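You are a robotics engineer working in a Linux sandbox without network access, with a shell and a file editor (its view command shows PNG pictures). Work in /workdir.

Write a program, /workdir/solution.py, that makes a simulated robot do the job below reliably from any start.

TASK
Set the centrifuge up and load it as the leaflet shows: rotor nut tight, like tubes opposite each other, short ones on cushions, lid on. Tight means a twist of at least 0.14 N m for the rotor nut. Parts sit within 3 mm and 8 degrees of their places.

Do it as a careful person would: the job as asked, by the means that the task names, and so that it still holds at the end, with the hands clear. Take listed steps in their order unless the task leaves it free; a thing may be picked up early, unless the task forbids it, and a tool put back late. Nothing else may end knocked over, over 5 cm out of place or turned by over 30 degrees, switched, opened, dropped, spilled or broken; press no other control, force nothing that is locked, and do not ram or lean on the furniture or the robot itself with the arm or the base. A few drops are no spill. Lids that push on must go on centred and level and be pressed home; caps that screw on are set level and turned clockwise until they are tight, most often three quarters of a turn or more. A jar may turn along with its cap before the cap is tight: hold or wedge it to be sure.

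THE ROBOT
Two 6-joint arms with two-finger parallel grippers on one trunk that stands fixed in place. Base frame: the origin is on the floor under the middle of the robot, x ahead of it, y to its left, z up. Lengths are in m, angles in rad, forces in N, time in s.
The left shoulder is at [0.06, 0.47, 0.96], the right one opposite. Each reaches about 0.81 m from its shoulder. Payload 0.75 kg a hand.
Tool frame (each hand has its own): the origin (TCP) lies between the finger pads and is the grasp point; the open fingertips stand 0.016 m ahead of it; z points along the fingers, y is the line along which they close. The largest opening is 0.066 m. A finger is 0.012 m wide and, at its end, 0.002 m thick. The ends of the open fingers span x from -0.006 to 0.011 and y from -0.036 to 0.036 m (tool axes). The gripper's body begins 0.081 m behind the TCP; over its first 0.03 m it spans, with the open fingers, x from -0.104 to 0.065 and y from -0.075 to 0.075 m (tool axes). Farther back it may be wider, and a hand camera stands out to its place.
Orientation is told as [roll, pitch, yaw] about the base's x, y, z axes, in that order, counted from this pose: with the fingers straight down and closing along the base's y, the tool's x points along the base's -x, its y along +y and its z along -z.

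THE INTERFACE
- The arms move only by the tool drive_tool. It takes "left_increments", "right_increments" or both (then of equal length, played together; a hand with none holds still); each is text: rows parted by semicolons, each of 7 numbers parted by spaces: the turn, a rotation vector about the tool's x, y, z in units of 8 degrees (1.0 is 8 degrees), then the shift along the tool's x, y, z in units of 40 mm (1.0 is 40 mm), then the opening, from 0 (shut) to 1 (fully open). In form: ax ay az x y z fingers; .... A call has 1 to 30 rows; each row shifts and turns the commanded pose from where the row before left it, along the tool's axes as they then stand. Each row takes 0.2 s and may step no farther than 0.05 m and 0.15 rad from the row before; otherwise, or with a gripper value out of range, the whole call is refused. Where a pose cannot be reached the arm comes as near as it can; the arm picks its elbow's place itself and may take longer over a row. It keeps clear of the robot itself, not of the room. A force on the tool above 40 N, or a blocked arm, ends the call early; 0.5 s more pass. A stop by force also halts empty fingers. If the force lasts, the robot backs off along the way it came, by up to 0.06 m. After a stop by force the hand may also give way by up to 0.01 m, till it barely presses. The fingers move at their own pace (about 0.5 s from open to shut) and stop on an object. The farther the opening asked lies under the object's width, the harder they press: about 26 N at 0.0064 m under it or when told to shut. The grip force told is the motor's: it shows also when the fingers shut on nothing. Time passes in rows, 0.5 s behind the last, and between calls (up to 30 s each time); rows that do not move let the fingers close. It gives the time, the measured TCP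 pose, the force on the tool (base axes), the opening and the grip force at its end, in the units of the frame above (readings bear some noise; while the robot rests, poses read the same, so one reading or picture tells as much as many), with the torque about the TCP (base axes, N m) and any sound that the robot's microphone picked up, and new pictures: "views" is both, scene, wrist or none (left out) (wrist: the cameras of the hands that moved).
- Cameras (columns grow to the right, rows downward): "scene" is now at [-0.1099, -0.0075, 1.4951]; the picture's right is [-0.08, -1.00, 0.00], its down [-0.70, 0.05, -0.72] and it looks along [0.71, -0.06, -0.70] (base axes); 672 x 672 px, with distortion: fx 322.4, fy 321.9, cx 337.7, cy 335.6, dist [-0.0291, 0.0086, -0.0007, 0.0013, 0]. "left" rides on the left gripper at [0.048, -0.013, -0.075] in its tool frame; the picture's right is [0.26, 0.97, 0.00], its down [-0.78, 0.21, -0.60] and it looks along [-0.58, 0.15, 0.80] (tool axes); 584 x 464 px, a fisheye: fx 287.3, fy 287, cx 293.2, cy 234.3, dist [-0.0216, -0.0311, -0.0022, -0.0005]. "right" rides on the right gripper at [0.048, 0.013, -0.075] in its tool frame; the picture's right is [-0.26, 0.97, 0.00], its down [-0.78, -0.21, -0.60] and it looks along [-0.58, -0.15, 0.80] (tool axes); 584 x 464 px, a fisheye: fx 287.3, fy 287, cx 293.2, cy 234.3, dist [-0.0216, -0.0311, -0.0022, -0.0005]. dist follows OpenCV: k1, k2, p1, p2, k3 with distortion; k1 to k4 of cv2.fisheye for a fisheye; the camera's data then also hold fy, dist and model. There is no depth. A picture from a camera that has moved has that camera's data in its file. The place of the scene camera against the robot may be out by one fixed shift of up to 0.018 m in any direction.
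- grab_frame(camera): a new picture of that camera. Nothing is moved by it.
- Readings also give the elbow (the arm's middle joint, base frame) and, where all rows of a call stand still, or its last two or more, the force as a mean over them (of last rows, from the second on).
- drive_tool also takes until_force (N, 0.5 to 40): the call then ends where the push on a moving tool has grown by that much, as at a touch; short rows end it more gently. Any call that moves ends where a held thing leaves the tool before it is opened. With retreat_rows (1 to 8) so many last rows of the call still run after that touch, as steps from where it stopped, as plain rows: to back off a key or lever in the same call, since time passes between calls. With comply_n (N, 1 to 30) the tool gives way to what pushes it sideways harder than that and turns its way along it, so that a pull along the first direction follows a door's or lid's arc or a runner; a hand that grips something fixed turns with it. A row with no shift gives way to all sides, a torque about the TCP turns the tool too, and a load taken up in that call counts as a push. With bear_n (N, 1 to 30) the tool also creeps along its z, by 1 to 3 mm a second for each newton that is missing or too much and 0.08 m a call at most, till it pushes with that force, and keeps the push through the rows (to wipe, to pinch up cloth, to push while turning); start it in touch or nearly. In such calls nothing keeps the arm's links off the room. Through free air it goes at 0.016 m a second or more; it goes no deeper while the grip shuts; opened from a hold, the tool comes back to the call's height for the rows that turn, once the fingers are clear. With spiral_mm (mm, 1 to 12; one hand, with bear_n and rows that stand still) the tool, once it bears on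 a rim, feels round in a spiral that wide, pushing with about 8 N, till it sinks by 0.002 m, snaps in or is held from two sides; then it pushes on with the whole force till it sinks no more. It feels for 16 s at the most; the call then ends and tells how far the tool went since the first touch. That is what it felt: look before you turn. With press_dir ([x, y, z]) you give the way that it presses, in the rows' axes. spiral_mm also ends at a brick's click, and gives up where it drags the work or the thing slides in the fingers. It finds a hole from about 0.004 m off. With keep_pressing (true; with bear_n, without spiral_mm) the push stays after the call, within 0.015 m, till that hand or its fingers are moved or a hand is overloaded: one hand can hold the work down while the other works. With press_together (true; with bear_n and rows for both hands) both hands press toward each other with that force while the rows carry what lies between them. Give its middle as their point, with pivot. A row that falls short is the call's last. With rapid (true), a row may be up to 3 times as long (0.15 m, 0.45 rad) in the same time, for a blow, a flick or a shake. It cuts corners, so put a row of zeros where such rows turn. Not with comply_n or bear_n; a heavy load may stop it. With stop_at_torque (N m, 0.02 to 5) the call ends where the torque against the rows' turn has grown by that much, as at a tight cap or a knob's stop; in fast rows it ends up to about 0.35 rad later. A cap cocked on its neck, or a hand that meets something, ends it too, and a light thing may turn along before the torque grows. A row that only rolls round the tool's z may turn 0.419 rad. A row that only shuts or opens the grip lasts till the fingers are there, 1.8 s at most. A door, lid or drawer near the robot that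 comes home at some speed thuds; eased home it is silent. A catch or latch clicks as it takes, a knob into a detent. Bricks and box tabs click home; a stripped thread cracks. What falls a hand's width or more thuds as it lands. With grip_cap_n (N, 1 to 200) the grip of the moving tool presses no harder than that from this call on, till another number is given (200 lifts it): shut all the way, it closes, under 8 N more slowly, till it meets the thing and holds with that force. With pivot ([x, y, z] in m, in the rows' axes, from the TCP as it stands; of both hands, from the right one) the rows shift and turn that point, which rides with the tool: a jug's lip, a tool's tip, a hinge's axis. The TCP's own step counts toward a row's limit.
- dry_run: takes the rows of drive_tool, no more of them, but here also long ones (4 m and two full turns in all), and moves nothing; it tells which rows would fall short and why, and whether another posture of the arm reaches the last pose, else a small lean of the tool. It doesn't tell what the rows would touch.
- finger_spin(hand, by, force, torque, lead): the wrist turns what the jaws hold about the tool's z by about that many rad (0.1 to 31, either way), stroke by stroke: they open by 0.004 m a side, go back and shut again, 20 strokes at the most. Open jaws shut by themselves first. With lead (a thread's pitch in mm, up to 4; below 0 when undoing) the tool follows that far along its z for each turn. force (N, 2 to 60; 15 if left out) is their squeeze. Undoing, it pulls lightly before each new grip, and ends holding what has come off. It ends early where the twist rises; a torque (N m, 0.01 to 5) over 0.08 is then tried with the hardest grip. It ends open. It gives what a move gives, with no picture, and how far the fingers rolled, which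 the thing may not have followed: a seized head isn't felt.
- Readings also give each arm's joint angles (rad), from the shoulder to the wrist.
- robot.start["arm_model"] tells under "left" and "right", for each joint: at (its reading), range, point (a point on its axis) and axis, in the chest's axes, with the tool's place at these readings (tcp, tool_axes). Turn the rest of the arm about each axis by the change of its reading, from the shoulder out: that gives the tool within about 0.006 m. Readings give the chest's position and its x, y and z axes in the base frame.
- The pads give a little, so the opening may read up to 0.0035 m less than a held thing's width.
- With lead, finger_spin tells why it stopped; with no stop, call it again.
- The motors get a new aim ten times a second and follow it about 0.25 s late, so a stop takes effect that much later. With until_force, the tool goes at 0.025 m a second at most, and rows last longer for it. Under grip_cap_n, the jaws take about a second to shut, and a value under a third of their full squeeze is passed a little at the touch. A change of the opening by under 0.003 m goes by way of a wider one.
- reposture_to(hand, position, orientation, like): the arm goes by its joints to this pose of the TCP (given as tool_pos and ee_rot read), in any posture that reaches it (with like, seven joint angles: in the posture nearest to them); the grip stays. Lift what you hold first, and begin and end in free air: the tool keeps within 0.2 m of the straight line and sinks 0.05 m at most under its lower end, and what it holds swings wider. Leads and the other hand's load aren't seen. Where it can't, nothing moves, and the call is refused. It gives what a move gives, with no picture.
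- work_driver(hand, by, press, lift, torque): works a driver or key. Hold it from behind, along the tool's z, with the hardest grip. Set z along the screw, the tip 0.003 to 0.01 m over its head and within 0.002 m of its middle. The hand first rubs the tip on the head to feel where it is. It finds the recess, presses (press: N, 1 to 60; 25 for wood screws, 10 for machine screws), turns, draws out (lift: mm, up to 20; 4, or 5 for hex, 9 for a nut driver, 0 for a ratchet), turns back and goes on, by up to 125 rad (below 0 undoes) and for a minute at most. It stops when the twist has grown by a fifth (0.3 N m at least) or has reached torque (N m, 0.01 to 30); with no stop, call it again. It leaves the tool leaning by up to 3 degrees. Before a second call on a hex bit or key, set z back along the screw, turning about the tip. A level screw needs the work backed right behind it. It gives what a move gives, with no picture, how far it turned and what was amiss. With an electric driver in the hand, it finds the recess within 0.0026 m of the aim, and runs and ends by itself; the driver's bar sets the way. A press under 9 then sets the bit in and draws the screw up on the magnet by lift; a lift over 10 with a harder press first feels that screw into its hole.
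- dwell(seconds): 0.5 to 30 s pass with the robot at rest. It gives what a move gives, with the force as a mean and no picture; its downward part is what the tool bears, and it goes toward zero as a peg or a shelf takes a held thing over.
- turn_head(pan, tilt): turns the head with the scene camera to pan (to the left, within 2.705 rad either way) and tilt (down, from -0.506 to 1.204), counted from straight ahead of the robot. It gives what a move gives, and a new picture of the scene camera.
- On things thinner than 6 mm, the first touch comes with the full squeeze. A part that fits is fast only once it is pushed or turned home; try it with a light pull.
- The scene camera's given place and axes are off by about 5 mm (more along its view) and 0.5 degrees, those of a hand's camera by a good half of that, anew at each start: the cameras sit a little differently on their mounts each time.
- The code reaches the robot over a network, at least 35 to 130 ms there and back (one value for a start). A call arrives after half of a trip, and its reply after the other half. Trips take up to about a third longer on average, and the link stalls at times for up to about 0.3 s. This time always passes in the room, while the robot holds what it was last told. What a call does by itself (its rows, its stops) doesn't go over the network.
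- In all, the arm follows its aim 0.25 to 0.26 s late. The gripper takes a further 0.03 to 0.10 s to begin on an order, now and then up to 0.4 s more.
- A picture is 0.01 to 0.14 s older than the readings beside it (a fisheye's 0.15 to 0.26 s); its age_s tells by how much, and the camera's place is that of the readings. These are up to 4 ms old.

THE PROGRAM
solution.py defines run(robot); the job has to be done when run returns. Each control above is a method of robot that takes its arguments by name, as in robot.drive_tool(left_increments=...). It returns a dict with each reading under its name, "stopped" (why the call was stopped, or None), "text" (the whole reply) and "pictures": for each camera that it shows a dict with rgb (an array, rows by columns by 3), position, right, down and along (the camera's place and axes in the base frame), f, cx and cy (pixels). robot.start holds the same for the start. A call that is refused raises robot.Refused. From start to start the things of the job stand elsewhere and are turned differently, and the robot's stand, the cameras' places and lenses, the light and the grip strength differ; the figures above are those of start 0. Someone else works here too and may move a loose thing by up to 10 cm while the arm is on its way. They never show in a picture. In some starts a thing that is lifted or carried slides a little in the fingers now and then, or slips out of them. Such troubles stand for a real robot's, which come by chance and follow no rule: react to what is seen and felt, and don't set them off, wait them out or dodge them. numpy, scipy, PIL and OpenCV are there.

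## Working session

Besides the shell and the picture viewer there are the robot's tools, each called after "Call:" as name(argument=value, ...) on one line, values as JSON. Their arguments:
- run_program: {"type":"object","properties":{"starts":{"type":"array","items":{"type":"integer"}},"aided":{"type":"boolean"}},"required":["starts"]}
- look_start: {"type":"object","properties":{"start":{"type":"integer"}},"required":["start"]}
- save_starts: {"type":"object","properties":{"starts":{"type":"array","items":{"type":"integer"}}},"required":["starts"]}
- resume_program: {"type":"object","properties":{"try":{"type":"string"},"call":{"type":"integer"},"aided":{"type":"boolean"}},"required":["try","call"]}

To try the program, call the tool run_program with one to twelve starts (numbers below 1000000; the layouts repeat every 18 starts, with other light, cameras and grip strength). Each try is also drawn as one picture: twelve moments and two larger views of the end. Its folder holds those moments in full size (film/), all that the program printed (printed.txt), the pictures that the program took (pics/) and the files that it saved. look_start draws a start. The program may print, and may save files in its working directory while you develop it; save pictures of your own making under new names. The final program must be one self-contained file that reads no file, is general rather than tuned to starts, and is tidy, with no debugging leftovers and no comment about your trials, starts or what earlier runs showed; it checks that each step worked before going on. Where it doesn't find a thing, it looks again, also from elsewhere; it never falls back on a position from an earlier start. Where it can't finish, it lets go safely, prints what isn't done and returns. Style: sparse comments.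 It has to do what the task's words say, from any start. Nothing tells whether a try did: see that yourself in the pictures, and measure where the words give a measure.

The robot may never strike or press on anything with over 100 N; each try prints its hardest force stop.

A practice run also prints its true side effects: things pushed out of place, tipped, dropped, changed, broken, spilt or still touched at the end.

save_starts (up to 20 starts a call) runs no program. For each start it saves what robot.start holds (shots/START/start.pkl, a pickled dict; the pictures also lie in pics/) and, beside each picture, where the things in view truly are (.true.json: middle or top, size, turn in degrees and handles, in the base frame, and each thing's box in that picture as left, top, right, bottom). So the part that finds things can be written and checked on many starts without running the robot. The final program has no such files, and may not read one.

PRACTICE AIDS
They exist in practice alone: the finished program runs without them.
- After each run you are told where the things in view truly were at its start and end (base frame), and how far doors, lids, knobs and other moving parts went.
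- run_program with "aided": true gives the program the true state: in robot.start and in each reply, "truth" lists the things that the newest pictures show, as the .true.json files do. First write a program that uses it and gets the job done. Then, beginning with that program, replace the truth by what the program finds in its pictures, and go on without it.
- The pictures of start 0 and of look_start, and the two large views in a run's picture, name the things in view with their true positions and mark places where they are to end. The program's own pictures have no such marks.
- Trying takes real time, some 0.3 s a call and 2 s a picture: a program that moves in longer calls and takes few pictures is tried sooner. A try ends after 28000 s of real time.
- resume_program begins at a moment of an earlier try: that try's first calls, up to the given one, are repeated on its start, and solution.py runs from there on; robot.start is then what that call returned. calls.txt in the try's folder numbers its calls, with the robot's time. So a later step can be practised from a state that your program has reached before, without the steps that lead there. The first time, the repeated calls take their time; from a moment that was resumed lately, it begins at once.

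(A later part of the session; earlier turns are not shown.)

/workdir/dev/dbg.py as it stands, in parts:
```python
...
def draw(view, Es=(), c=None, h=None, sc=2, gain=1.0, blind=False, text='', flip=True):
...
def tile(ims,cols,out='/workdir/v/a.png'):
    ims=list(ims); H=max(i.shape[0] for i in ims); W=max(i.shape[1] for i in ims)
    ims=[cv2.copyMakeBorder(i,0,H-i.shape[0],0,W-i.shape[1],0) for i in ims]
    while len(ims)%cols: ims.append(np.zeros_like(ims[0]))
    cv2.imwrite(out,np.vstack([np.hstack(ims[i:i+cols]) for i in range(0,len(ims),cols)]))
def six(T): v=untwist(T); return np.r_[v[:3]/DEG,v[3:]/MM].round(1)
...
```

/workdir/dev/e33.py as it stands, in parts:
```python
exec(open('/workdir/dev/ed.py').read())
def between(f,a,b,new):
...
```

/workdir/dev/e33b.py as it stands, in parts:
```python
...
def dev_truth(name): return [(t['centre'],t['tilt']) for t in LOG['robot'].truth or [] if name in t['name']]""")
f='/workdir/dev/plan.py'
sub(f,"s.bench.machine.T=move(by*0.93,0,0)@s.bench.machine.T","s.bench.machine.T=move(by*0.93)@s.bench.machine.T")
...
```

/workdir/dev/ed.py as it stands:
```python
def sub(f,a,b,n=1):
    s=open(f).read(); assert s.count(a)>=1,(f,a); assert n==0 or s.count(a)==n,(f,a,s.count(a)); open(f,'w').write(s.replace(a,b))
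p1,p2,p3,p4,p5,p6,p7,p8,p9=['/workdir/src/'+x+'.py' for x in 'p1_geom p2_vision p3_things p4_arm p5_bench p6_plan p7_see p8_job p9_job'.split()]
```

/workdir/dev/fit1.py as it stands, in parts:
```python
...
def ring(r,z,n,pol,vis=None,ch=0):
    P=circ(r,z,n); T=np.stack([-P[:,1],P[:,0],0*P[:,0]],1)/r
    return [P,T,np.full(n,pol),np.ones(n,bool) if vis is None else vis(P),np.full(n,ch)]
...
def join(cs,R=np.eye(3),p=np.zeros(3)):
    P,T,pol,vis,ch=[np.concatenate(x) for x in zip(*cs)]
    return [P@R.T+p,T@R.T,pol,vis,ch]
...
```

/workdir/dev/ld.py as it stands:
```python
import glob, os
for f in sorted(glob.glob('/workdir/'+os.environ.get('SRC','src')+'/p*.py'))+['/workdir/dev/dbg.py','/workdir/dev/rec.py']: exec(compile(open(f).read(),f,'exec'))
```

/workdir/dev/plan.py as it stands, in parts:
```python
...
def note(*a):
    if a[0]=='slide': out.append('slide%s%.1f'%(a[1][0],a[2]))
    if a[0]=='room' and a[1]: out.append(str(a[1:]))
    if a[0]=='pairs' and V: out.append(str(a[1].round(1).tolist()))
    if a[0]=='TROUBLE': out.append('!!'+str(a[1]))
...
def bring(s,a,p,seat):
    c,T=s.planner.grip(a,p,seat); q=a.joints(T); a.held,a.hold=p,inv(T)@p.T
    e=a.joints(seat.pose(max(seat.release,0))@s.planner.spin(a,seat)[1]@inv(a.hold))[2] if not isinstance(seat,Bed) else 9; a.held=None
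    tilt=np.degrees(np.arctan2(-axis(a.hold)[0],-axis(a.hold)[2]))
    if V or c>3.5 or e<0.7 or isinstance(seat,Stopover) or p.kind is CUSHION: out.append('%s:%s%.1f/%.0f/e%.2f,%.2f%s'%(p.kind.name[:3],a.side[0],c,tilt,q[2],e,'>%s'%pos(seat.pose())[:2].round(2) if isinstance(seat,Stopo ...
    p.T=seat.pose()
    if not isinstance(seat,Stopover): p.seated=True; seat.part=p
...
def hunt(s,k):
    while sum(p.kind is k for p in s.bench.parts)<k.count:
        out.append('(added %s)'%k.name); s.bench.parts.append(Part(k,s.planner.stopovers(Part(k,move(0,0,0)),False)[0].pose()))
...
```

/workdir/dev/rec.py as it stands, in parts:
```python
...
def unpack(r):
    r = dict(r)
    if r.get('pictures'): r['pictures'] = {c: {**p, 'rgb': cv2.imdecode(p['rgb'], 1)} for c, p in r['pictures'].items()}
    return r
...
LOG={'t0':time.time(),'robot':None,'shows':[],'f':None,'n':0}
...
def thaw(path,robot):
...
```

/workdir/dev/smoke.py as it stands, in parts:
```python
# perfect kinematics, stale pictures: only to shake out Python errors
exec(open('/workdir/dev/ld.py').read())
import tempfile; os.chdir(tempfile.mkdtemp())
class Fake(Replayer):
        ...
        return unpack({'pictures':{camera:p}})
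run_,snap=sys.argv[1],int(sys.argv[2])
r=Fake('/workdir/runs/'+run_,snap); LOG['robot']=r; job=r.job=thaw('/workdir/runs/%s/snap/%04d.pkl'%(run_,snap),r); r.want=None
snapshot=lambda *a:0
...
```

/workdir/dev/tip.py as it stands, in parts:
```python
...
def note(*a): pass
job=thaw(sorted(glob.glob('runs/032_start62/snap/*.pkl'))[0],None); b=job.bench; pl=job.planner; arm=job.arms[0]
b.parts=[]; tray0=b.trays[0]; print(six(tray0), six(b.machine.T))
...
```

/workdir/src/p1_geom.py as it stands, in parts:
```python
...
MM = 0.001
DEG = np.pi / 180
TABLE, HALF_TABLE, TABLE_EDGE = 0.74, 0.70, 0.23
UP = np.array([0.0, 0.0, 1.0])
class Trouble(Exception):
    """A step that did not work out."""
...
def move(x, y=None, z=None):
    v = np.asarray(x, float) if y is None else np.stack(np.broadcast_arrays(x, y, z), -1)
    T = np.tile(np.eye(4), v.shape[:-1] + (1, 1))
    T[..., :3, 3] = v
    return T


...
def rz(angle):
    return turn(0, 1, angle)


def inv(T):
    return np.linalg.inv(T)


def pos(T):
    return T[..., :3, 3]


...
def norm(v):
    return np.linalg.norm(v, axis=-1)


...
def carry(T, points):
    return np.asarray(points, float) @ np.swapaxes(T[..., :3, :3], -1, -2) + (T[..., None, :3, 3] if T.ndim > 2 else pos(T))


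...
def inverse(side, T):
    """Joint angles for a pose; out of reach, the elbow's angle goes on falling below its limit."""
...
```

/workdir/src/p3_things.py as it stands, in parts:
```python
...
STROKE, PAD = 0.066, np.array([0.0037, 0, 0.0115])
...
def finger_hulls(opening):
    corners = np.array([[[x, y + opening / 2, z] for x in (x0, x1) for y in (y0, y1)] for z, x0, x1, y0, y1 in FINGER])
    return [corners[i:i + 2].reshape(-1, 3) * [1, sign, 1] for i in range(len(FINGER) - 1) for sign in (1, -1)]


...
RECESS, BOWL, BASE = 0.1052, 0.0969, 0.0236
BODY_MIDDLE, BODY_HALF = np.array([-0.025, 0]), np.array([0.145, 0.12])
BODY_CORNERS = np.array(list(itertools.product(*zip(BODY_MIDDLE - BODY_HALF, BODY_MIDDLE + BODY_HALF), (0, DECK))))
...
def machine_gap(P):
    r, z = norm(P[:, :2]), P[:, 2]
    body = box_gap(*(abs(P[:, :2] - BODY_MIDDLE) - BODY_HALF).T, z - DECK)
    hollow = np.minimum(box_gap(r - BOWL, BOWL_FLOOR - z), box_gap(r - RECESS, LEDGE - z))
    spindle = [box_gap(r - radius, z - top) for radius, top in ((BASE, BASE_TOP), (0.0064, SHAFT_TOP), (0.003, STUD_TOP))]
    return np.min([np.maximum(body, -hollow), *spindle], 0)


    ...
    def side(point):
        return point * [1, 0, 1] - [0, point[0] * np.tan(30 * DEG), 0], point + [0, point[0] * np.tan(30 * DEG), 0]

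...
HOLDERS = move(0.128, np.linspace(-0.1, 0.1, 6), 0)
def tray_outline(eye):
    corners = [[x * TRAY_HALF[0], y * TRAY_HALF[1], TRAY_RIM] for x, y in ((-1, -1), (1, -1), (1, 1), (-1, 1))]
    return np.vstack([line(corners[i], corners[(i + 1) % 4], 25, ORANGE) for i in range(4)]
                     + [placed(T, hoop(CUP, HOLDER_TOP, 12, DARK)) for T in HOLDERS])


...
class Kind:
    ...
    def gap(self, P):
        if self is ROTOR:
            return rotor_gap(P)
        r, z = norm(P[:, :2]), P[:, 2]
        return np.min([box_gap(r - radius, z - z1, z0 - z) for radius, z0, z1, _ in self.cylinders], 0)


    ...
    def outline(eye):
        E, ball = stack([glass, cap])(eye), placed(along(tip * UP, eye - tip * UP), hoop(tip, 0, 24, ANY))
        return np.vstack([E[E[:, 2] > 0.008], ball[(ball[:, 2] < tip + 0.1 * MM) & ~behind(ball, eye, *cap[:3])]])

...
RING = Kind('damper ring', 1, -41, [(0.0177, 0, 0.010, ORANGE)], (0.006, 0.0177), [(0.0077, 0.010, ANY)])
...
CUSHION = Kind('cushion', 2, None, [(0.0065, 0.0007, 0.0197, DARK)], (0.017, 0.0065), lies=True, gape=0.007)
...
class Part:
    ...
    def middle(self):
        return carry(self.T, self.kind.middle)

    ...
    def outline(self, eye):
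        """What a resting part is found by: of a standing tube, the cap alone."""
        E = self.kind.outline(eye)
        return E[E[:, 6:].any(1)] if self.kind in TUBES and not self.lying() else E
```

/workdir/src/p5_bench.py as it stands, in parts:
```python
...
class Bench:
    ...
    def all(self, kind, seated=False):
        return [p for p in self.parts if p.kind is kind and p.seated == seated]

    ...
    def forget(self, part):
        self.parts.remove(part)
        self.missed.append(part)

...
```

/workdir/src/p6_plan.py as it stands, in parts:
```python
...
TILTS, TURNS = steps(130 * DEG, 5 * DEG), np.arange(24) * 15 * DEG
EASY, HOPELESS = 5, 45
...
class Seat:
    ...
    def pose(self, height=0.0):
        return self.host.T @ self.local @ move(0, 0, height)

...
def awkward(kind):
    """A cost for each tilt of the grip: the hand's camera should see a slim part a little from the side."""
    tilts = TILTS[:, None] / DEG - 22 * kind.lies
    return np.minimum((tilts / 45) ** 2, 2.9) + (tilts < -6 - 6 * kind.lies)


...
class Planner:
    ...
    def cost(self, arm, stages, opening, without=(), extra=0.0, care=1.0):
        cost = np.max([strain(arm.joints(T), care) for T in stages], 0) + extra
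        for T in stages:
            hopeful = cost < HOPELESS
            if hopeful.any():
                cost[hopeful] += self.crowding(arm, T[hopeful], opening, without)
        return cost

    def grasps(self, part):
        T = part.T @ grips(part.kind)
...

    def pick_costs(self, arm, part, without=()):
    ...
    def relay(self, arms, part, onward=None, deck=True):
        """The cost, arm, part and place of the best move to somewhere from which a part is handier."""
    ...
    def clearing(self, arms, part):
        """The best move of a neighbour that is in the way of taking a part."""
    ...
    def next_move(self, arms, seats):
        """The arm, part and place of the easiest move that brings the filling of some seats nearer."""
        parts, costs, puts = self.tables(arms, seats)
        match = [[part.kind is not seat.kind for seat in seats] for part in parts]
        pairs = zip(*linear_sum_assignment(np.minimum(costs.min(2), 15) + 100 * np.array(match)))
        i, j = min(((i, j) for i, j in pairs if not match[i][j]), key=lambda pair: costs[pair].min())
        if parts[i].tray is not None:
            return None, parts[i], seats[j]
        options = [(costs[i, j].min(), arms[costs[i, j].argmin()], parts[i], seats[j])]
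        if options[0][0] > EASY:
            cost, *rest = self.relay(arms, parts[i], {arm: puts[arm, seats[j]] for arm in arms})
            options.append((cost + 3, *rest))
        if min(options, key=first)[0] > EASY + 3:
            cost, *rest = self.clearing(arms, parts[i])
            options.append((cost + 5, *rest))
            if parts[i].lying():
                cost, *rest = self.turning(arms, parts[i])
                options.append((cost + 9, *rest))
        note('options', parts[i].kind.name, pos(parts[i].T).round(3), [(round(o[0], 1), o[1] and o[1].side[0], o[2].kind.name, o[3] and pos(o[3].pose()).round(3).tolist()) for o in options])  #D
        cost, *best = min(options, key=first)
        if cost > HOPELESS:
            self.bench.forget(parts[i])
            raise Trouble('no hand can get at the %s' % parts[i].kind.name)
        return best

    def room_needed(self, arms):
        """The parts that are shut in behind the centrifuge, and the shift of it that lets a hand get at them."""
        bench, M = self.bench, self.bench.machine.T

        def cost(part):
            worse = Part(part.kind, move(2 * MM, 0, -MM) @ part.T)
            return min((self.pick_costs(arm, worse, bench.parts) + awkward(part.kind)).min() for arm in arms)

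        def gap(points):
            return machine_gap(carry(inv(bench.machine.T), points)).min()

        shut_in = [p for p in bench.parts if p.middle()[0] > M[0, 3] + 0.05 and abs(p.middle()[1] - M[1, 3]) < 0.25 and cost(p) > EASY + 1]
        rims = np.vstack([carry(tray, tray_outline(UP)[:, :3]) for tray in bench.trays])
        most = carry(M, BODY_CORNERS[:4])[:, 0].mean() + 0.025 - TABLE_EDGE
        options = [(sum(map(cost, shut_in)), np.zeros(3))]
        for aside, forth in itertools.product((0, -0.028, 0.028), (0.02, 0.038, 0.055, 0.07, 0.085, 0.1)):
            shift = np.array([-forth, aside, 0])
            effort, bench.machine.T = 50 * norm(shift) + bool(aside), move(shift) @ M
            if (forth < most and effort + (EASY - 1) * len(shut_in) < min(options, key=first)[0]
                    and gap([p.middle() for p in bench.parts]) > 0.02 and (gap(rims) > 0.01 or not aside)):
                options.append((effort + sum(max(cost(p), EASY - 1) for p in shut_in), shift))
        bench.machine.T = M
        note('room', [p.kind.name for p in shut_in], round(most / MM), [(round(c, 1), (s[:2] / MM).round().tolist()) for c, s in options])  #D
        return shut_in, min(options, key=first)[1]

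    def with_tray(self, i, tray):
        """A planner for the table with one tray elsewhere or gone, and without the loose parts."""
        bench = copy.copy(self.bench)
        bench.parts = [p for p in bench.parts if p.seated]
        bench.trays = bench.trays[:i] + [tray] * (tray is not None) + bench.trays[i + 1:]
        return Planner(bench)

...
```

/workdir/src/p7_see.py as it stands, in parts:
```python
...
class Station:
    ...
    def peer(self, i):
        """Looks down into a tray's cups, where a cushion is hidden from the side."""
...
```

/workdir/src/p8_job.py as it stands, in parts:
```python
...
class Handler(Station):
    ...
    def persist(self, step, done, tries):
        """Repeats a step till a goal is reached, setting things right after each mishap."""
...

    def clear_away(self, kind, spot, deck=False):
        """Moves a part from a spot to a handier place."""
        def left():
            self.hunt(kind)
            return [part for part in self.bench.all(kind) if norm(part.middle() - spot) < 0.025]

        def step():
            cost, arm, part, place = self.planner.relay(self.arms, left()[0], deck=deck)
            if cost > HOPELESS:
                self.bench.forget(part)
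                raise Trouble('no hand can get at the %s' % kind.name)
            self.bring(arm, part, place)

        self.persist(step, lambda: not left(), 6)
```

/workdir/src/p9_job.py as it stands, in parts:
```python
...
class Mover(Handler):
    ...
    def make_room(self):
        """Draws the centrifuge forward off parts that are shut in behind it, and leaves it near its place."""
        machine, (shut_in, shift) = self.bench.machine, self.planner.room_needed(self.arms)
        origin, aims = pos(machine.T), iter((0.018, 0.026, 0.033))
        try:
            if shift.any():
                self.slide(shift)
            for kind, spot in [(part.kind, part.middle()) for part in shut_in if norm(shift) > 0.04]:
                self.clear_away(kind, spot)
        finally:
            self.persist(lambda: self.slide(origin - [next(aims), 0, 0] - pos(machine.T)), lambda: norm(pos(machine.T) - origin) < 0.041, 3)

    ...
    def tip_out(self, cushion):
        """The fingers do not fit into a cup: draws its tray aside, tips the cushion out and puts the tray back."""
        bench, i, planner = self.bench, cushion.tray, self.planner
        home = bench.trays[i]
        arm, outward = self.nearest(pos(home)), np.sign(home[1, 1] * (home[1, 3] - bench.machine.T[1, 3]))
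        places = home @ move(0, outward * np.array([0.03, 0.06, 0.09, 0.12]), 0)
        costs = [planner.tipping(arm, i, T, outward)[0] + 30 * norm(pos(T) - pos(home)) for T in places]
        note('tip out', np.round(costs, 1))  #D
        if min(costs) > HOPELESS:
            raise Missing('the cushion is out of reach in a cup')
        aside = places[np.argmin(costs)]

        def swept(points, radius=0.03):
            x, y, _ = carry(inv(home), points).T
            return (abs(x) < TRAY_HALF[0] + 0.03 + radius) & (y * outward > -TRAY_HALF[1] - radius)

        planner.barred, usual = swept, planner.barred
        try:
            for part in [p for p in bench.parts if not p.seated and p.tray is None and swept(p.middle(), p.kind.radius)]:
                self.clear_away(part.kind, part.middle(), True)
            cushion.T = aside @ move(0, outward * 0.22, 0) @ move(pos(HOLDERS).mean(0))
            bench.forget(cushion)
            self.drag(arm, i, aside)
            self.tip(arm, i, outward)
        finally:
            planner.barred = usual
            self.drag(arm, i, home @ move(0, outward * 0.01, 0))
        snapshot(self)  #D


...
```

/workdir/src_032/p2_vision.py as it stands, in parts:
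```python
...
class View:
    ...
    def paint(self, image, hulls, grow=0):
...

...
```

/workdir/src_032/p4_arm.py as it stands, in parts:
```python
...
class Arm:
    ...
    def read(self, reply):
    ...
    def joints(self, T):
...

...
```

View /workdir/v/a.png

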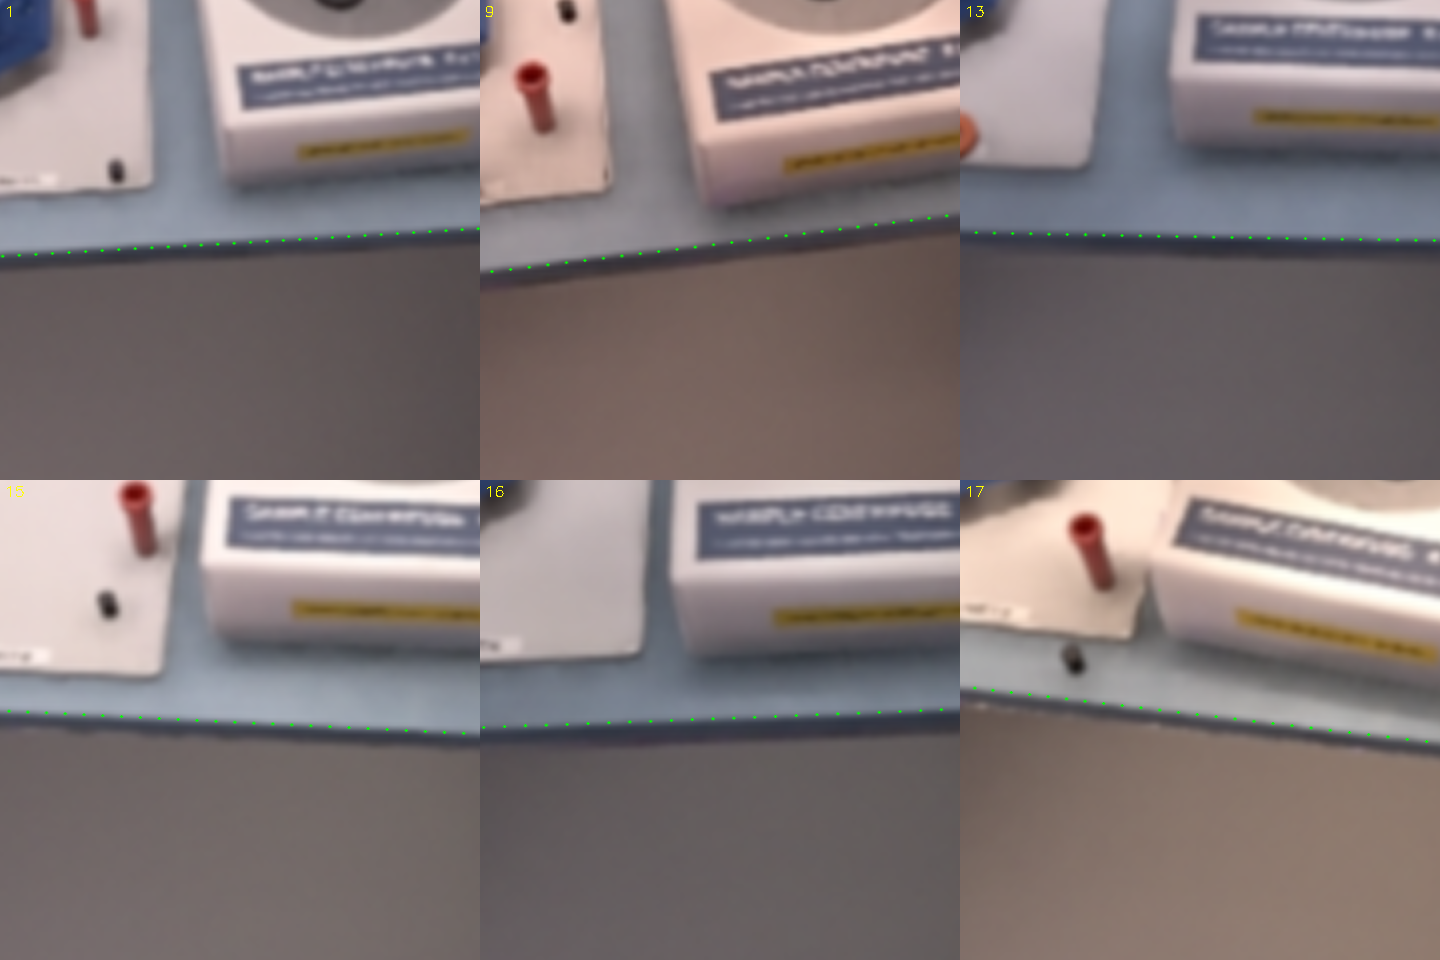

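```bash
cd /workdir && cat > dev/e33c.py <<'E'
exec(open('/workdir/dev/ed.py').read())
def between(f,a,b,new):
    s=open(f).read(); i=s.index(a); j=s.index(b,i) if b else len(s); open(f,'w').write(s[:i]+new+s[j:])
between(p6,"        shut_in = [p for p in bench.parts if p.middle()[0]","    def with_tray",'''        behind_it = [p for p in bench.parts if p.middle()[0] > M[0, 3] + 0.05 and abs(p.middle()[1] - M[1, 3]) < 0.25]
        shut_in = {p: c for p, c in zip(behind_it, map(cost, behind_it)) if c > EASY + 1}
        rims = np.vstack([carry(tray, tray_outline(UP)[:, :3]) for tray in bench.trays])
        most = carry(M, BODY_CORNERS[:4])[:, 0].mean() + OVERHANG - TABLE_EDGE
        options = [(sum(shut_in.values()), [], np.zeros(3))]
        for aside, forth in itertools.product((0, -0.028, 0.028), np.unique(np.minimum([0.02, 0.038, 0.055, 0.07, 0.085, 0.1], most))):
            shift = np.array([-forth, aside, 0])
            effort, bench.machine.T = 50 * norm(shift) + bool(aside) + (forth > most - 5 * MM), move(shift) @ M
            if (effort + (EASY - 1) * len(shut_in) < min(options, key=first)[0]
                    and gap([p.middle() for p in bench.parts]) > 0.02 and (gap(rims) > 0.01 or not aside)):
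                costs = {p: max(cost(p), EASY - 1) for p in shut_in}
                options.append((effort + sum(costs.values()), [p for p in shut_in if costs[p] < shut_in[p] - 1], shift))
        bench.machine.T = M
        note('room', [p.kind.name[:4] for p in shut_in], round(most / MM), ' '.join('%.0f,%.0f:%.1f' % (*s[:2] / MM, c) for c, _, s in options), '->', min(options, key=first)[2] / MM, len(min(options, key=first)[1]))  #D
        return min(options, key=first)[1:]

''')
sub(p3,"BODY_MIDDLE, BODY_HALF = np.array([-0.025, 0]), np.array([0.145, 0.12])","BODY_MIDDLE, BODY_HALF, OVERHANG = np.array([-0.025, 0]), np.array([0.145, 0.12]), 0.025")
E
python3 dev/e33c.py; (STEPS=make_room python3 dev/plan.py 0 1 2 3 4 5 6 7 8 > /tmp/a.txt 2>&1 &  STEPS=make_room python3 dev/plan.py 9 10 11 12 13 14 15 16 17 > /tmp/b.txt 2>&1; wait); cat /tmp/a.txt /tmp/b.txt
```

```text
L0  1s
L1 ([slee, damp], 79, 0,0:45.9 -20,0:30.1 -38,0:21.1 -55,0:20.6 -70,0:21.3 -79,0:22.8 -20,28:33.9 -38,28:23.8 -55,28:21.9 -70,28:22.6 -79,28:24.0, ->, array([-55.,   0.,   0.]), 1) slidel4.4 slider2.1 sle:r1.4/45/e0.81,1.43>[ 0.52 -0.62] slidel8.1 slider2.3 31s
L2 ([slee], 87, 0,0:37.3 -20,0:19.2 -38,0:16.0 -55,0:6.8 -20,28:17.1, ->, array([-55.,   0.,   0.]), 1) slidel2.1 slider2.9 sle:l2.7/50/e0.79,1.54>[0.53 0.56] slidel2.2 slider2.2 22s
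L3 ([damp], 87, 0,0:11.6 -20,0:12.6 -38,0:13.5 -55,0:14.3 -70,0:15.1 -85,0:16.8 -87,0:16.9 -20,-28:14.3 -38,-28:14.9 -55,-28:15.7 -70,-28:16.3 -85,-28:18.0 -87,-28:18.1, ->, array([0., 0., 0.]), 0) 3s
L4 ([slee], 65, 0,0:9.9 -20,0:6.9 -38,0:5.9, ->, array([-38.,   0.,   0.]), 1) slidel2.1 slider2.8 10s
L5 ([slee], 75, 0,0:19.0 -20,0:5.0, ->, array([-20.,   0.,   0.]), 1) slidel2.6 slider2.2 10s
L6  1s
L7 ([slee], 68, 0,0:18.3 -20,0:5.0, ->, array([-20.,   0.,   0.]), 1) slidel2.2 slider2.6 11s
L8  2s
L9 ([damp, roto], 59, 0,0:114.7 -20,0:76.8 -38,0:25.9 -55,0:12.2 -59,0:12.4, ->, array([-55.,   0.,   0.]), 2) slidel4.0 slider2.1 dam:r5.3/45/e0.78,1.67>[ 0.43 -0.62] rot:r1.2/25/e0.92,1.44>[ 0.61 -0.64] slidel4.0 slider2.3 34s
L10  1s
L11 ([gree], 93, 0,0:30.4 -20,0:16.8 -38,0:7.6 -55,0:6.8, ->, array([-55.,   0.,   0.]), 1) slidel2.1 slider2.9 gre:l2.3/40/e0.75,1.38>[0.62 0.32] slidel2.3 slider2.2 23s
L12 ([slee, roto, cush], 70, 0,0:60.5 -20,0:32.5 -38,0:33.4 -55,0:34.3 -70,0:36.0 -20,28:40.0 -38,28:34.9 -55,28:35.6 -70,28:37.3, ->, array([-20.,   0.,   0.]), 1) slidel2.5 slider2.1 18s
L13 ([slee], 88, 0,0:51.1 -20,0:42.9 -38,0:10.2 -55,0:6.8 -20,28:45.7, ->, array([-55.,   0.,   0.]), 1) slidel2.8 slider2.1 sle:r3.6/50/e0.64,1.65>[ 0.47 -0.58] slidel2.2 slider2.3 19s
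L14  0s
L15 ([damp], 87, 0,0:77.7 -20,0:73.8 -38,0:56.4 -55,0:37.8 -70,0:21.6 -85,0:9.4 -87,0:9.4, ->, array([-87.16,   0.  ,   0.  ]), 1) slidel2.5 slider2.2 dam:r8.9/40/e0.76,1.65>[ 0.51 -0.53] slidel2.2 slider2.4 13s
L16 ([damp, gree], 66, 0,0:142.3 -20,0:104.4 -38,0:71.4 -55,0:30.0 -66,0:18.5 -20,-28:39.4 -38,-28:26.6 -55,-28:15.8 -66,-28:15.2, ->, array([-66.17, -28.  ,   0.  ]), 2) slidel3.7 slider2.8 dam:l13.9/35/e0.74,1.79>[0.46 0.47] gre:r2.5/50/e0.75,1.57>[ 0.52 -0.51] slidel1.9 slider2.3 21s
L17 ([slee, roto], 65, 0,0:67.5 -20,0:28.2 -38,0:11.6 -55,0:10.9, ->, array([-55.,   0.,   0.]), 2) slidel2.1 slider2.8 sle:r3.5/55/e0.72,1.48>[ 0.51 -0.45] rot:l4.3/45/e0.80,1.56>[0.53 0.59] slidel2.3 slider2.2 18s
```

```bash
cd /workdir && cat > dev/l16.py <<'E'
exec(open('/workdir/dev/ld.py').read())
def note(*a): pass
for run in sorted(glob.glob('runs/0[23]*_start52')+glob.glob('runs/032_start70')):
    if not glob.glob(run+'/snap/*.pkl'): continue
    job=thaw(sorted(glob.glob(run+'/snap/*.pkl'))[0],None); b=job.bench; pl=job.planner; M=b.machine.T; ring=b.all(RING)[0]
    print(run,six(M),six(ring.T),[six(t) for t in b.trays],[(p.kind.name[:4],pos(p.T)[:2].round(3).tolist()) for p in b.parts if norm(pos(p.T)-pos(ring.T))<0.2])
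    rims=np.vstack([carry(t,tray_outline(UP)[:,:3]) for t in b.trays])
    for dy in (0,-0.02,-0.028,-0.036,-0.044):
        s=''
        for dx in (0.045,0.05,0.055,0.06,0.066):
            b.machine.T=move(-dx,dy,0)@M; o=[]
            for arm in job.arms:
                c=pl.pick_costs(arm,ring)+awkward(RING); i=np.unravel_index(c.argmin(),c.shape); o.append((c.min(),arm.side[0],TILTS[i[0]]/DEG,arm.joints(pl.grasps(ring)[i])[2]))
            s+=' | %5.1f %s %2.0f e%.2f'%min(o)
        print('%4.0f gap %2.0f'%(dy/MM,machine_gap(carry(inv(b.machine.T),rims)).min()/MM),s)
    b.machine.T=M
E
python3 dev/l16.py; grep -h "relocate\|room" runs/03[12]_start*/log.txt | grep relocate | cut -c1-100 | head -40
```

```text
runs/030_start52 [  0.    0.    0.1 442.7 -28.5 740. ] [  0.9   0.4  -0.  606.   42.2 741.2] [array([  0. ,  -0. ,   0.9, 430.4, 244.9, 740. ]), array([  -0. ,   -0. ,    0.4,  430. , -321. ,  740. ])] [('slee', [0.613, 0.202]), ('slee', [0.631, 0.119]), ('damp', [0.606, 0.042]), ('roto', [0.663, 0.233]), ('gree', [0.648, -0.025])]
   0 gap 26  |  52.6 l 35 e0.75 |  42.5 l -30 e0.65 |  31.1 l 40 e0.79 |  21.1 l 35 e0.75 |  13.4 l -30 e0.65
 -20 gap 27  |  30.6 l -45 e0.96 |  21.7 l 50 e1.00 |  14.2 l 45 e0.91 |  13.8 l 40 e0.79 |  13.4 l -30 e0.65
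 -28 gap 19  |  18.9 l 60 e1.12 |  15.1 l 55 e1.07 |  13.8 l 40 e0.79 |  13.8 l 40 e0.79 |  13.3 l -30 e0.65
 -36 gap 11  |  14.8 l 40 e0.79 |  13.8 l 40 e0.79 |  13.8 l 40 e0.79 |  13.8 l 40 e0.79 |  13.3 l -30 e0.65
 -44 gap  3  |  13.8 l 50 e1.00 |  13.8 l 40 e0.79 |  13.8 l 40 e0.79 |  13.8 l 40 e0.79 |  10.5 l 35 e0.75
runs/032_start70 [  0.    0.    0.  441.2 -28.4 740. ] [  0.1   1.4  -0.  605.   42.1 739.9] [array([ -0. ,   0. ,   0.8, 429.9, 243.5, 740. ]), array([  -0. ,    0. ,    0.5,  428.4, -320.7,  740. ])] [('slee', [0.612, 0.2]), ('slee', [0.63, 0.117]), ('damp', [0.605, 0.042]), ('roto', [0.663, 0.232]), ('gree', [0.646, -0.023])]
   0 gap 25  |  46.0 l 35 e0.75 |  37.7 l 45 e0.90 |  26.7 l 40 e0.79 |  17.2 l 35 e0.75 |  13.5 l 35 e0.75
 -20 gap 27  |  25.8 l -45 e0.94 |  19.0 l 60 e1.10 |  17.6 l 50 e0.99 |  13.7 l 35 e0.74 |  13.5 l 35 e0.75
 -28 gap 19  |  17.9 l 45 e0.90 |  17.6 l 50 e0.99 |  17.6 l 50 e0.99 |  13.7 l 35 e0.74 |  13.5 l 35 e0.75
 -36 gap 11  |  17.6 l 50 e0.99 |  17.6 l 50 e0.99 |  17.6 l 50 e0.99 |  13.7 l 35 e0.74 |  13.5 l 35 e0.75
 -44 gap  3  |  17.6 l 50 e0.99 |  17.6 l 50 e0.99 |  17.1 l 45 e1.01 |  12.7 l -45 e1.05 |   8.8 l 35 e0.75
 93  440 relocate 1.0 [  0.3   0.   -0.1 -54.8   2.9  -0.5]
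148  572 relocate 1.0 [ 0.6  0.1  1.5 13.5  0.9  0.1]
180  633 relocate 1.0 [ 0.3  0.   0.2  6.3 -4.2 -0.5]
 94  423 relocate 0.99 [ -0.2  -0.2  -0.4 -56.7  -2.6  -0.1]
152  543 relocate 1.0 [ 0.4  0.1 -0.8 20.1  2.7 -0.4]
 83  390 relocate 1.0 [  0.4  -0.1   0.1 -20.1   0.2  -0.4]
 91  415 relocate 1.0 [  0.2  -0.1   2.8 -53.    3.   -0.4]
203  630 relocate 1.0 [ 0.2 -0.1  0.  11.2 -1.3 -0.7]
244  705 relocate 1.0 [ 0.2 -0.1  0.1  1.8  0.6 -0.6]
 97  429 relocate 1.0 [  1.8  -1.7   2.7 -71.9  -3.4   0.9]
 85  359 relocate 1.0 [  0.3  -0.1   2.2 -19.2   7.3  -0.1]
 83  363 relocate 1.0 [ -0.1  -0.    0.2 -18.5   0.2  -1.2]
 92  369 relocate 1.0 [  0.2   0.    3.  -52.1   6.8  -0.3]
171  551 relocate 1.0 [ 0.2  0.   0.3 22.6 -5.8 -0.4]
 91  345 relocate 0.99 [  0.1  -0.1  -2.6 -56.   -2.8  -0.6]
150  470 relocate 1.0 [ 0.3  0.1 -0.2 31.9  2.6 -0.4]
 99  381 relocate 1.0 [  0.3  -0.    3.8 -88.3   3.9   0.2]
169  525 relocate 1.0 [ 0.2  0.   1.1 64.7 -4.4 -0.4]
 96  361 relocate 1.0 [  0.   -1.9   2.1 -86.1   2.5  -3.2]
177  536 relocate 1.0 [-0.1 -1.8  2.2  4.4 -3.4 -2.6]
213  599 relocate 1.0 [-0.1 -1.7 -0.2  0.1 -0.7 -3.2]
249  663 relocate 1.0 [-0.2 -1.8 -0.2  0.8 -0.3 -2.9]
 88  355 relocate 0.99 [ -0.6  -0.6   2.3 -37.1   1.9   3. ]
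 93  384 relocate 0.99 [ -0.1  -0.2   3.  -56.6  -1.9  -0.5]
178  571 relocate 1.0 [ 0.2  0.  -1.4 25.3  3.5 -0.7]
```

```bash
cd /workdir && cat > dev/e33d.py <<'E'
exec(open('/workdir/dev/ed.py').read())
def between(f,a,b,new):
    s=open(f).read(); i=s.index(a); j=s.index(b,i) if b else len(s); open(f,'w').write(s[:i]+new+s[j:])
between(p8,"    def clear_away",None,'''    def clear_away(self, parts, deck=False):
        """Moves parts to handier places, and first what is in the way of that."""
        spots = [(part.kind, part.middle()) for part in parts]

        def left():
            for kind, _ in spots:
                self.hunt(kind)
            return [part for kind, spot in spots for part in self.bench.all(kind) if norm(part.middle() - spot) < 0.025]

        def step():
            options = [self.planner.relay(self.arms, part, deck=deck) for part in left()]
            if min(options, key=first)[0] > EASY + 3:
                options += [(cost + 3, *rest) for cost, *rest in (self.planner.clearing(self.arms, part) for part in left())]
            note('options', 'clear', [(round(o[0], 1), o[1] and o[1].side[0], o[2].kind.name, o[3] and pos(o[3].pose()).round(3).tolist()) for o in options])  #D
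            self.bring(*self.planner.choose(options))

        self.persist(step, lambda: not left(), 3 * len(spots) + 4)
''')
sub(p6,'''        cost, *best = min(options, key=first)
        if cost > HOPELESS:
            self.bench.forget(parts[i])
            raise Trouble('no hand can get at the %s' % parts[i].kind.name)
        return best
''','''        return self.choose(options)

    def choose(self, options):
        cost, arm, part, place = min(options, key=first)
        if cost > HOPELESS:
            self.bench.forget(options[0][2])
            raise Trouble('no hand can get at the %s' % options[0][2].kind.name)
        return arm, part, place
''')
sub(p9,'''            for kind, spot in [(part.kind, part.middle()) for part in shut_in if norm(shift) > 0.04]:
                self.clear_away(kind, spot)
''','''            if norm(shift) > 0.04:
                self.clear_away(shut_in)
''')
sub(p9,'''            for part in [p for p in bench.parts if not p.seated and p.tray is None and swept(p.middle(), p.kind.radius)]:
                self.clear_away(part.kind, part.middle(), True)
''','''            self.clear_away([p for p in bench.parts if not p.seated and p.tray is None and swept(p.middle(), p.kind.radius)], True)
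''')
sub('/workdir/dev/plan.py',"by*0.93","by*0.98")
E
python3 dev/e33d.py; (STEPS=make_room python3 dev/plan.py 16 17 9 > /tmp/a.txt 2>&1 &  STEPS=make_room python3 dev/plan.py 15 13 1 > /tmp/b.txt 2>&1; wait); cat /tmp/a.txt /tmp/b.txt | sed 's/(\[.*->,//'
```

```text
L16  array([-66.17, -28.  ,   0.  ]), 2) slidel3.7 slider2.8 gre:r2.5/50/e0.75,1.57>[ 0.52 -0.52] sle:l0.4/30/e0.90,1.42>[0.62 0.28] dam:l4.5/40/e0.79,1.77>[0.46 0.46] slidel2.1 slider2.2 63s
L17  array([-55.,   0.,   0.]), 2) slidel2.1 slider2.8 sle:r3.5/55/e0.72,1.48>[ 0.51 -0.45] rot:l4.2/45/e0.80,1.56>[0.53 0.59] slidel2.3 slider2.2 31s
L9  array([-55.,   0.,   0.]), 2) slidel4.0 slider2.1 rot:r0.9/25/e0.92,1.44>[ 0.61 -0.64] dam:r4.2/45/e0.78,1.67>[ 0.43 -0.62] slidel4.0 slider2.3 23s
L15  array([-87.16,   0.  ,   0.  ]), 1) slidel2.5 slider2.2 dam:r4.9/40/e0.76,1.65>[ 0.51 -0.53] slidel2.2 slider2.4 25s
L13  array([-55.,   0.,   0.]), 1) slidel2.8 slider2.1 sle:r3.6/50/e0.64,1.65>[ 0.47 -0.58] slidel2.2 slider2.3 29s
L1  array([-55.,   0.,   0.]), 1) slidel4.4 slider2.1 sle:r1.4/45/e0.81,1.43>[ 0.52 -0.62] slidel8.1 slider2.3 29s
```

```bash
cd /workdir && cat > dev/t8.py <<'E'
exec(open('/workdir/dev/ld.py').read())
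src=open('/workdir/dev/smoke.py').read()
exec(src[src.index('import tempfile'):src.index('run_,snap')])
run_='032_start62'; snap=int(sorted(os.listdir('/workdir/runs/%s/snap'%run_))[0][:4])
r=Fake('/workdir/runs/'+run_,snap); LOG['robot']=r; job=r.job=thaw('/workdir/runs/%s/snap/%04d.pkl'%(run_,snap),r); r.want=None
b=job.bench; arm=job.arms[0]; ims=[]
def show(tag,view,shape,T): ims.append(draw(view,[view.outline(shape,T)],sc=1,text=tag,gain=1.3))
snapshot=lambda *a:0
t0=b.trays[0].copy()
for n,(name,kw,rep) in enumerate(r.log[:135]):
    p=(rep.get('pictures') or {}).get('left')
    if not p or n<20: continue
    v=View(unpack(rep)['pictures']['left'],arm.white); q=inverse('left',v.T@inv(arm.told_mount)); v.T=arm.mount; v.paint(v.blind,finger_hulls(STROKE if n<58 else 0.024),2); v.T=arm.pose(q)@arm.mount
    tgt=pos(t0@HOLDERS).mean(0)
    if norm(pos(v.T)-tgt)>0.36 or n in range(63,127): continue
    b.trays[0]=move(0.012,-0.01,0)@t0@rz(0.1); b.parts=[p for p in b.parts if p.tray is None]
    job.look_at=lambda *a:[v]; print('---',n,((pos(v.T)-tgt)/MM).round()); job.peer(0); print([p.tray for p in b.all(CUSHION)])
tile(ims,3)
E
python3 dev/t8.py 2>&1 | cut -c1-150
```

```text
--- 49 [   6. -132.  309.]
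 58    0   tray 0.91 [  0.   -0.   -5.7 -11.    9.6  -0. ] [ -0.    0.   -0.3 439.4 251.6 740. ]
 58    0   cup 0.00 [88.55 85.28 84.61]
 58    0   cup 0.42 [82.11 79.84 79.09]
 58    0   cup 1.00 [63.09 61.12 60.04]
 58    0   cup 1.00 [45.82 43.78 45.15]
 58    0   cup 1.00 [60.15 58.46 56.77]
 58    0   cup 1.00 [54.13 52.23 49.7 ]
[None, 0, 0, 0, 0]
--- 51 [ 31.  10. 314.]
 58    1   tray 0.80 [  0.   -0.   -5.8 -11.   11.5  -0. ] [ -0.    0.   -0.4 439.3 253.5 740. ]
 58    1   cup 0.00 [98.71 95.53 94.38]
 58    1   cup 0.00 [124.92 122.18 121.38]
 58    1   cup 0.00 [129.08 126.22 124.85]
 58    1   cup 1.00 [49.95 47.66 49.44]
 58    1   cup 0.00 [86.45 84.02 83.29]
 58    1   cup 0.67 [69.97 67.52 67.51]
[None, 0, 0]
--- 53 [ 43. 166. 316.]
 58    1   tray 0.67 [  0.   -0.   -5.7 -12.4  13.1  -0. ] [ -0.    0.   -0.4 437.7 254.9 740. ]
 58    1   cup 0.92 [71.35 67.92 66.98]
 58    1   cup 0.00 [73.33 70.5  69.89]
 58    1   cup 0.75 [79.3  77.09 75.82]
 58    1   cup 1.00 [59.45 56.66 58.65]
 58    1   cup 0.00 [105.2  102.42 101.59]
 58    1   cup 0.00 [109.35 106.49 105.96]
[None, 0, 0, 0]
--- 60 [-47.  58. 239.]
 58    2   tray 0.65 [ -0.   -0.   -5.7 -11.3  10.3  -0. ] [ -0.    0.   -0.3 439.  252.2 740. ]
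 58    2   cup 1.00 [63.48 61.02 61.06]
 58    2   cup 0.67 [79.14 76.63 76.67]
 58    2   cup 0.00 [90.12 87.3  86.36]
 58    2   cup 1.00 [42.14 40.14 41.7 ]
 58    2   cup 0.00 [97.28 94.7  93.63]
 58    2   cup 0.33 [92.81 90.31 90.16]
[None, 0, 0, 0]
--- 62 [-46.  57. 138.]
 58    2   tray 0.36 [ -0.    0.   -5.5 -11.8   9.6  -0. ] [ -0.    0.   -0.2 438.6 251.5 740. ]
[None]
--- 128 [-46.  18. 240.]
 58    3   tray 0.72 [-0.  -0.  -6.4 -5.6  9.3 -0. ] [ -0.    0.   -1.  444.8 251.8 740. ]
 58    3   cup 0.67 [80.96 77.84 77.2 ]
 58    3   cup 0.50 [87.97 85.66 85.27]
 58    3   cup 0.00 [97.52 95.26 93.92]
 58    3   cup 1.00 [39.22 36.92 38.32]
 58    3   cup 0.33 [94.   91.56 90.97]
 58    3   cup 0.58 [81.23 78.87 78.31]
[None, 0, 0]
--- 130 [-39.  13. 139.]
 58    4   tray 0.45 [-0.   0.  -6.1 -6.8  8.1 -0. ] [ -0.    0.   -0.7 443.7 250.5 740. ]
 58    4   cup 1.00 [68.16 65.12 66.41]
 58    4   cup 1.00 [59.81 57.74 58.6 ]
 58    4   cup 0.92 [61.87 59.79 59.59]
 58    4   cup 1.00 [28.33 26.28 27.6 ]
 58    4   cup 0.67 [73.61 71.54 70.42]
 58    4   cup 1.00 [53.37 52.18 50.14]
[None, 0, 0, 0, 0, 0, 0]
```

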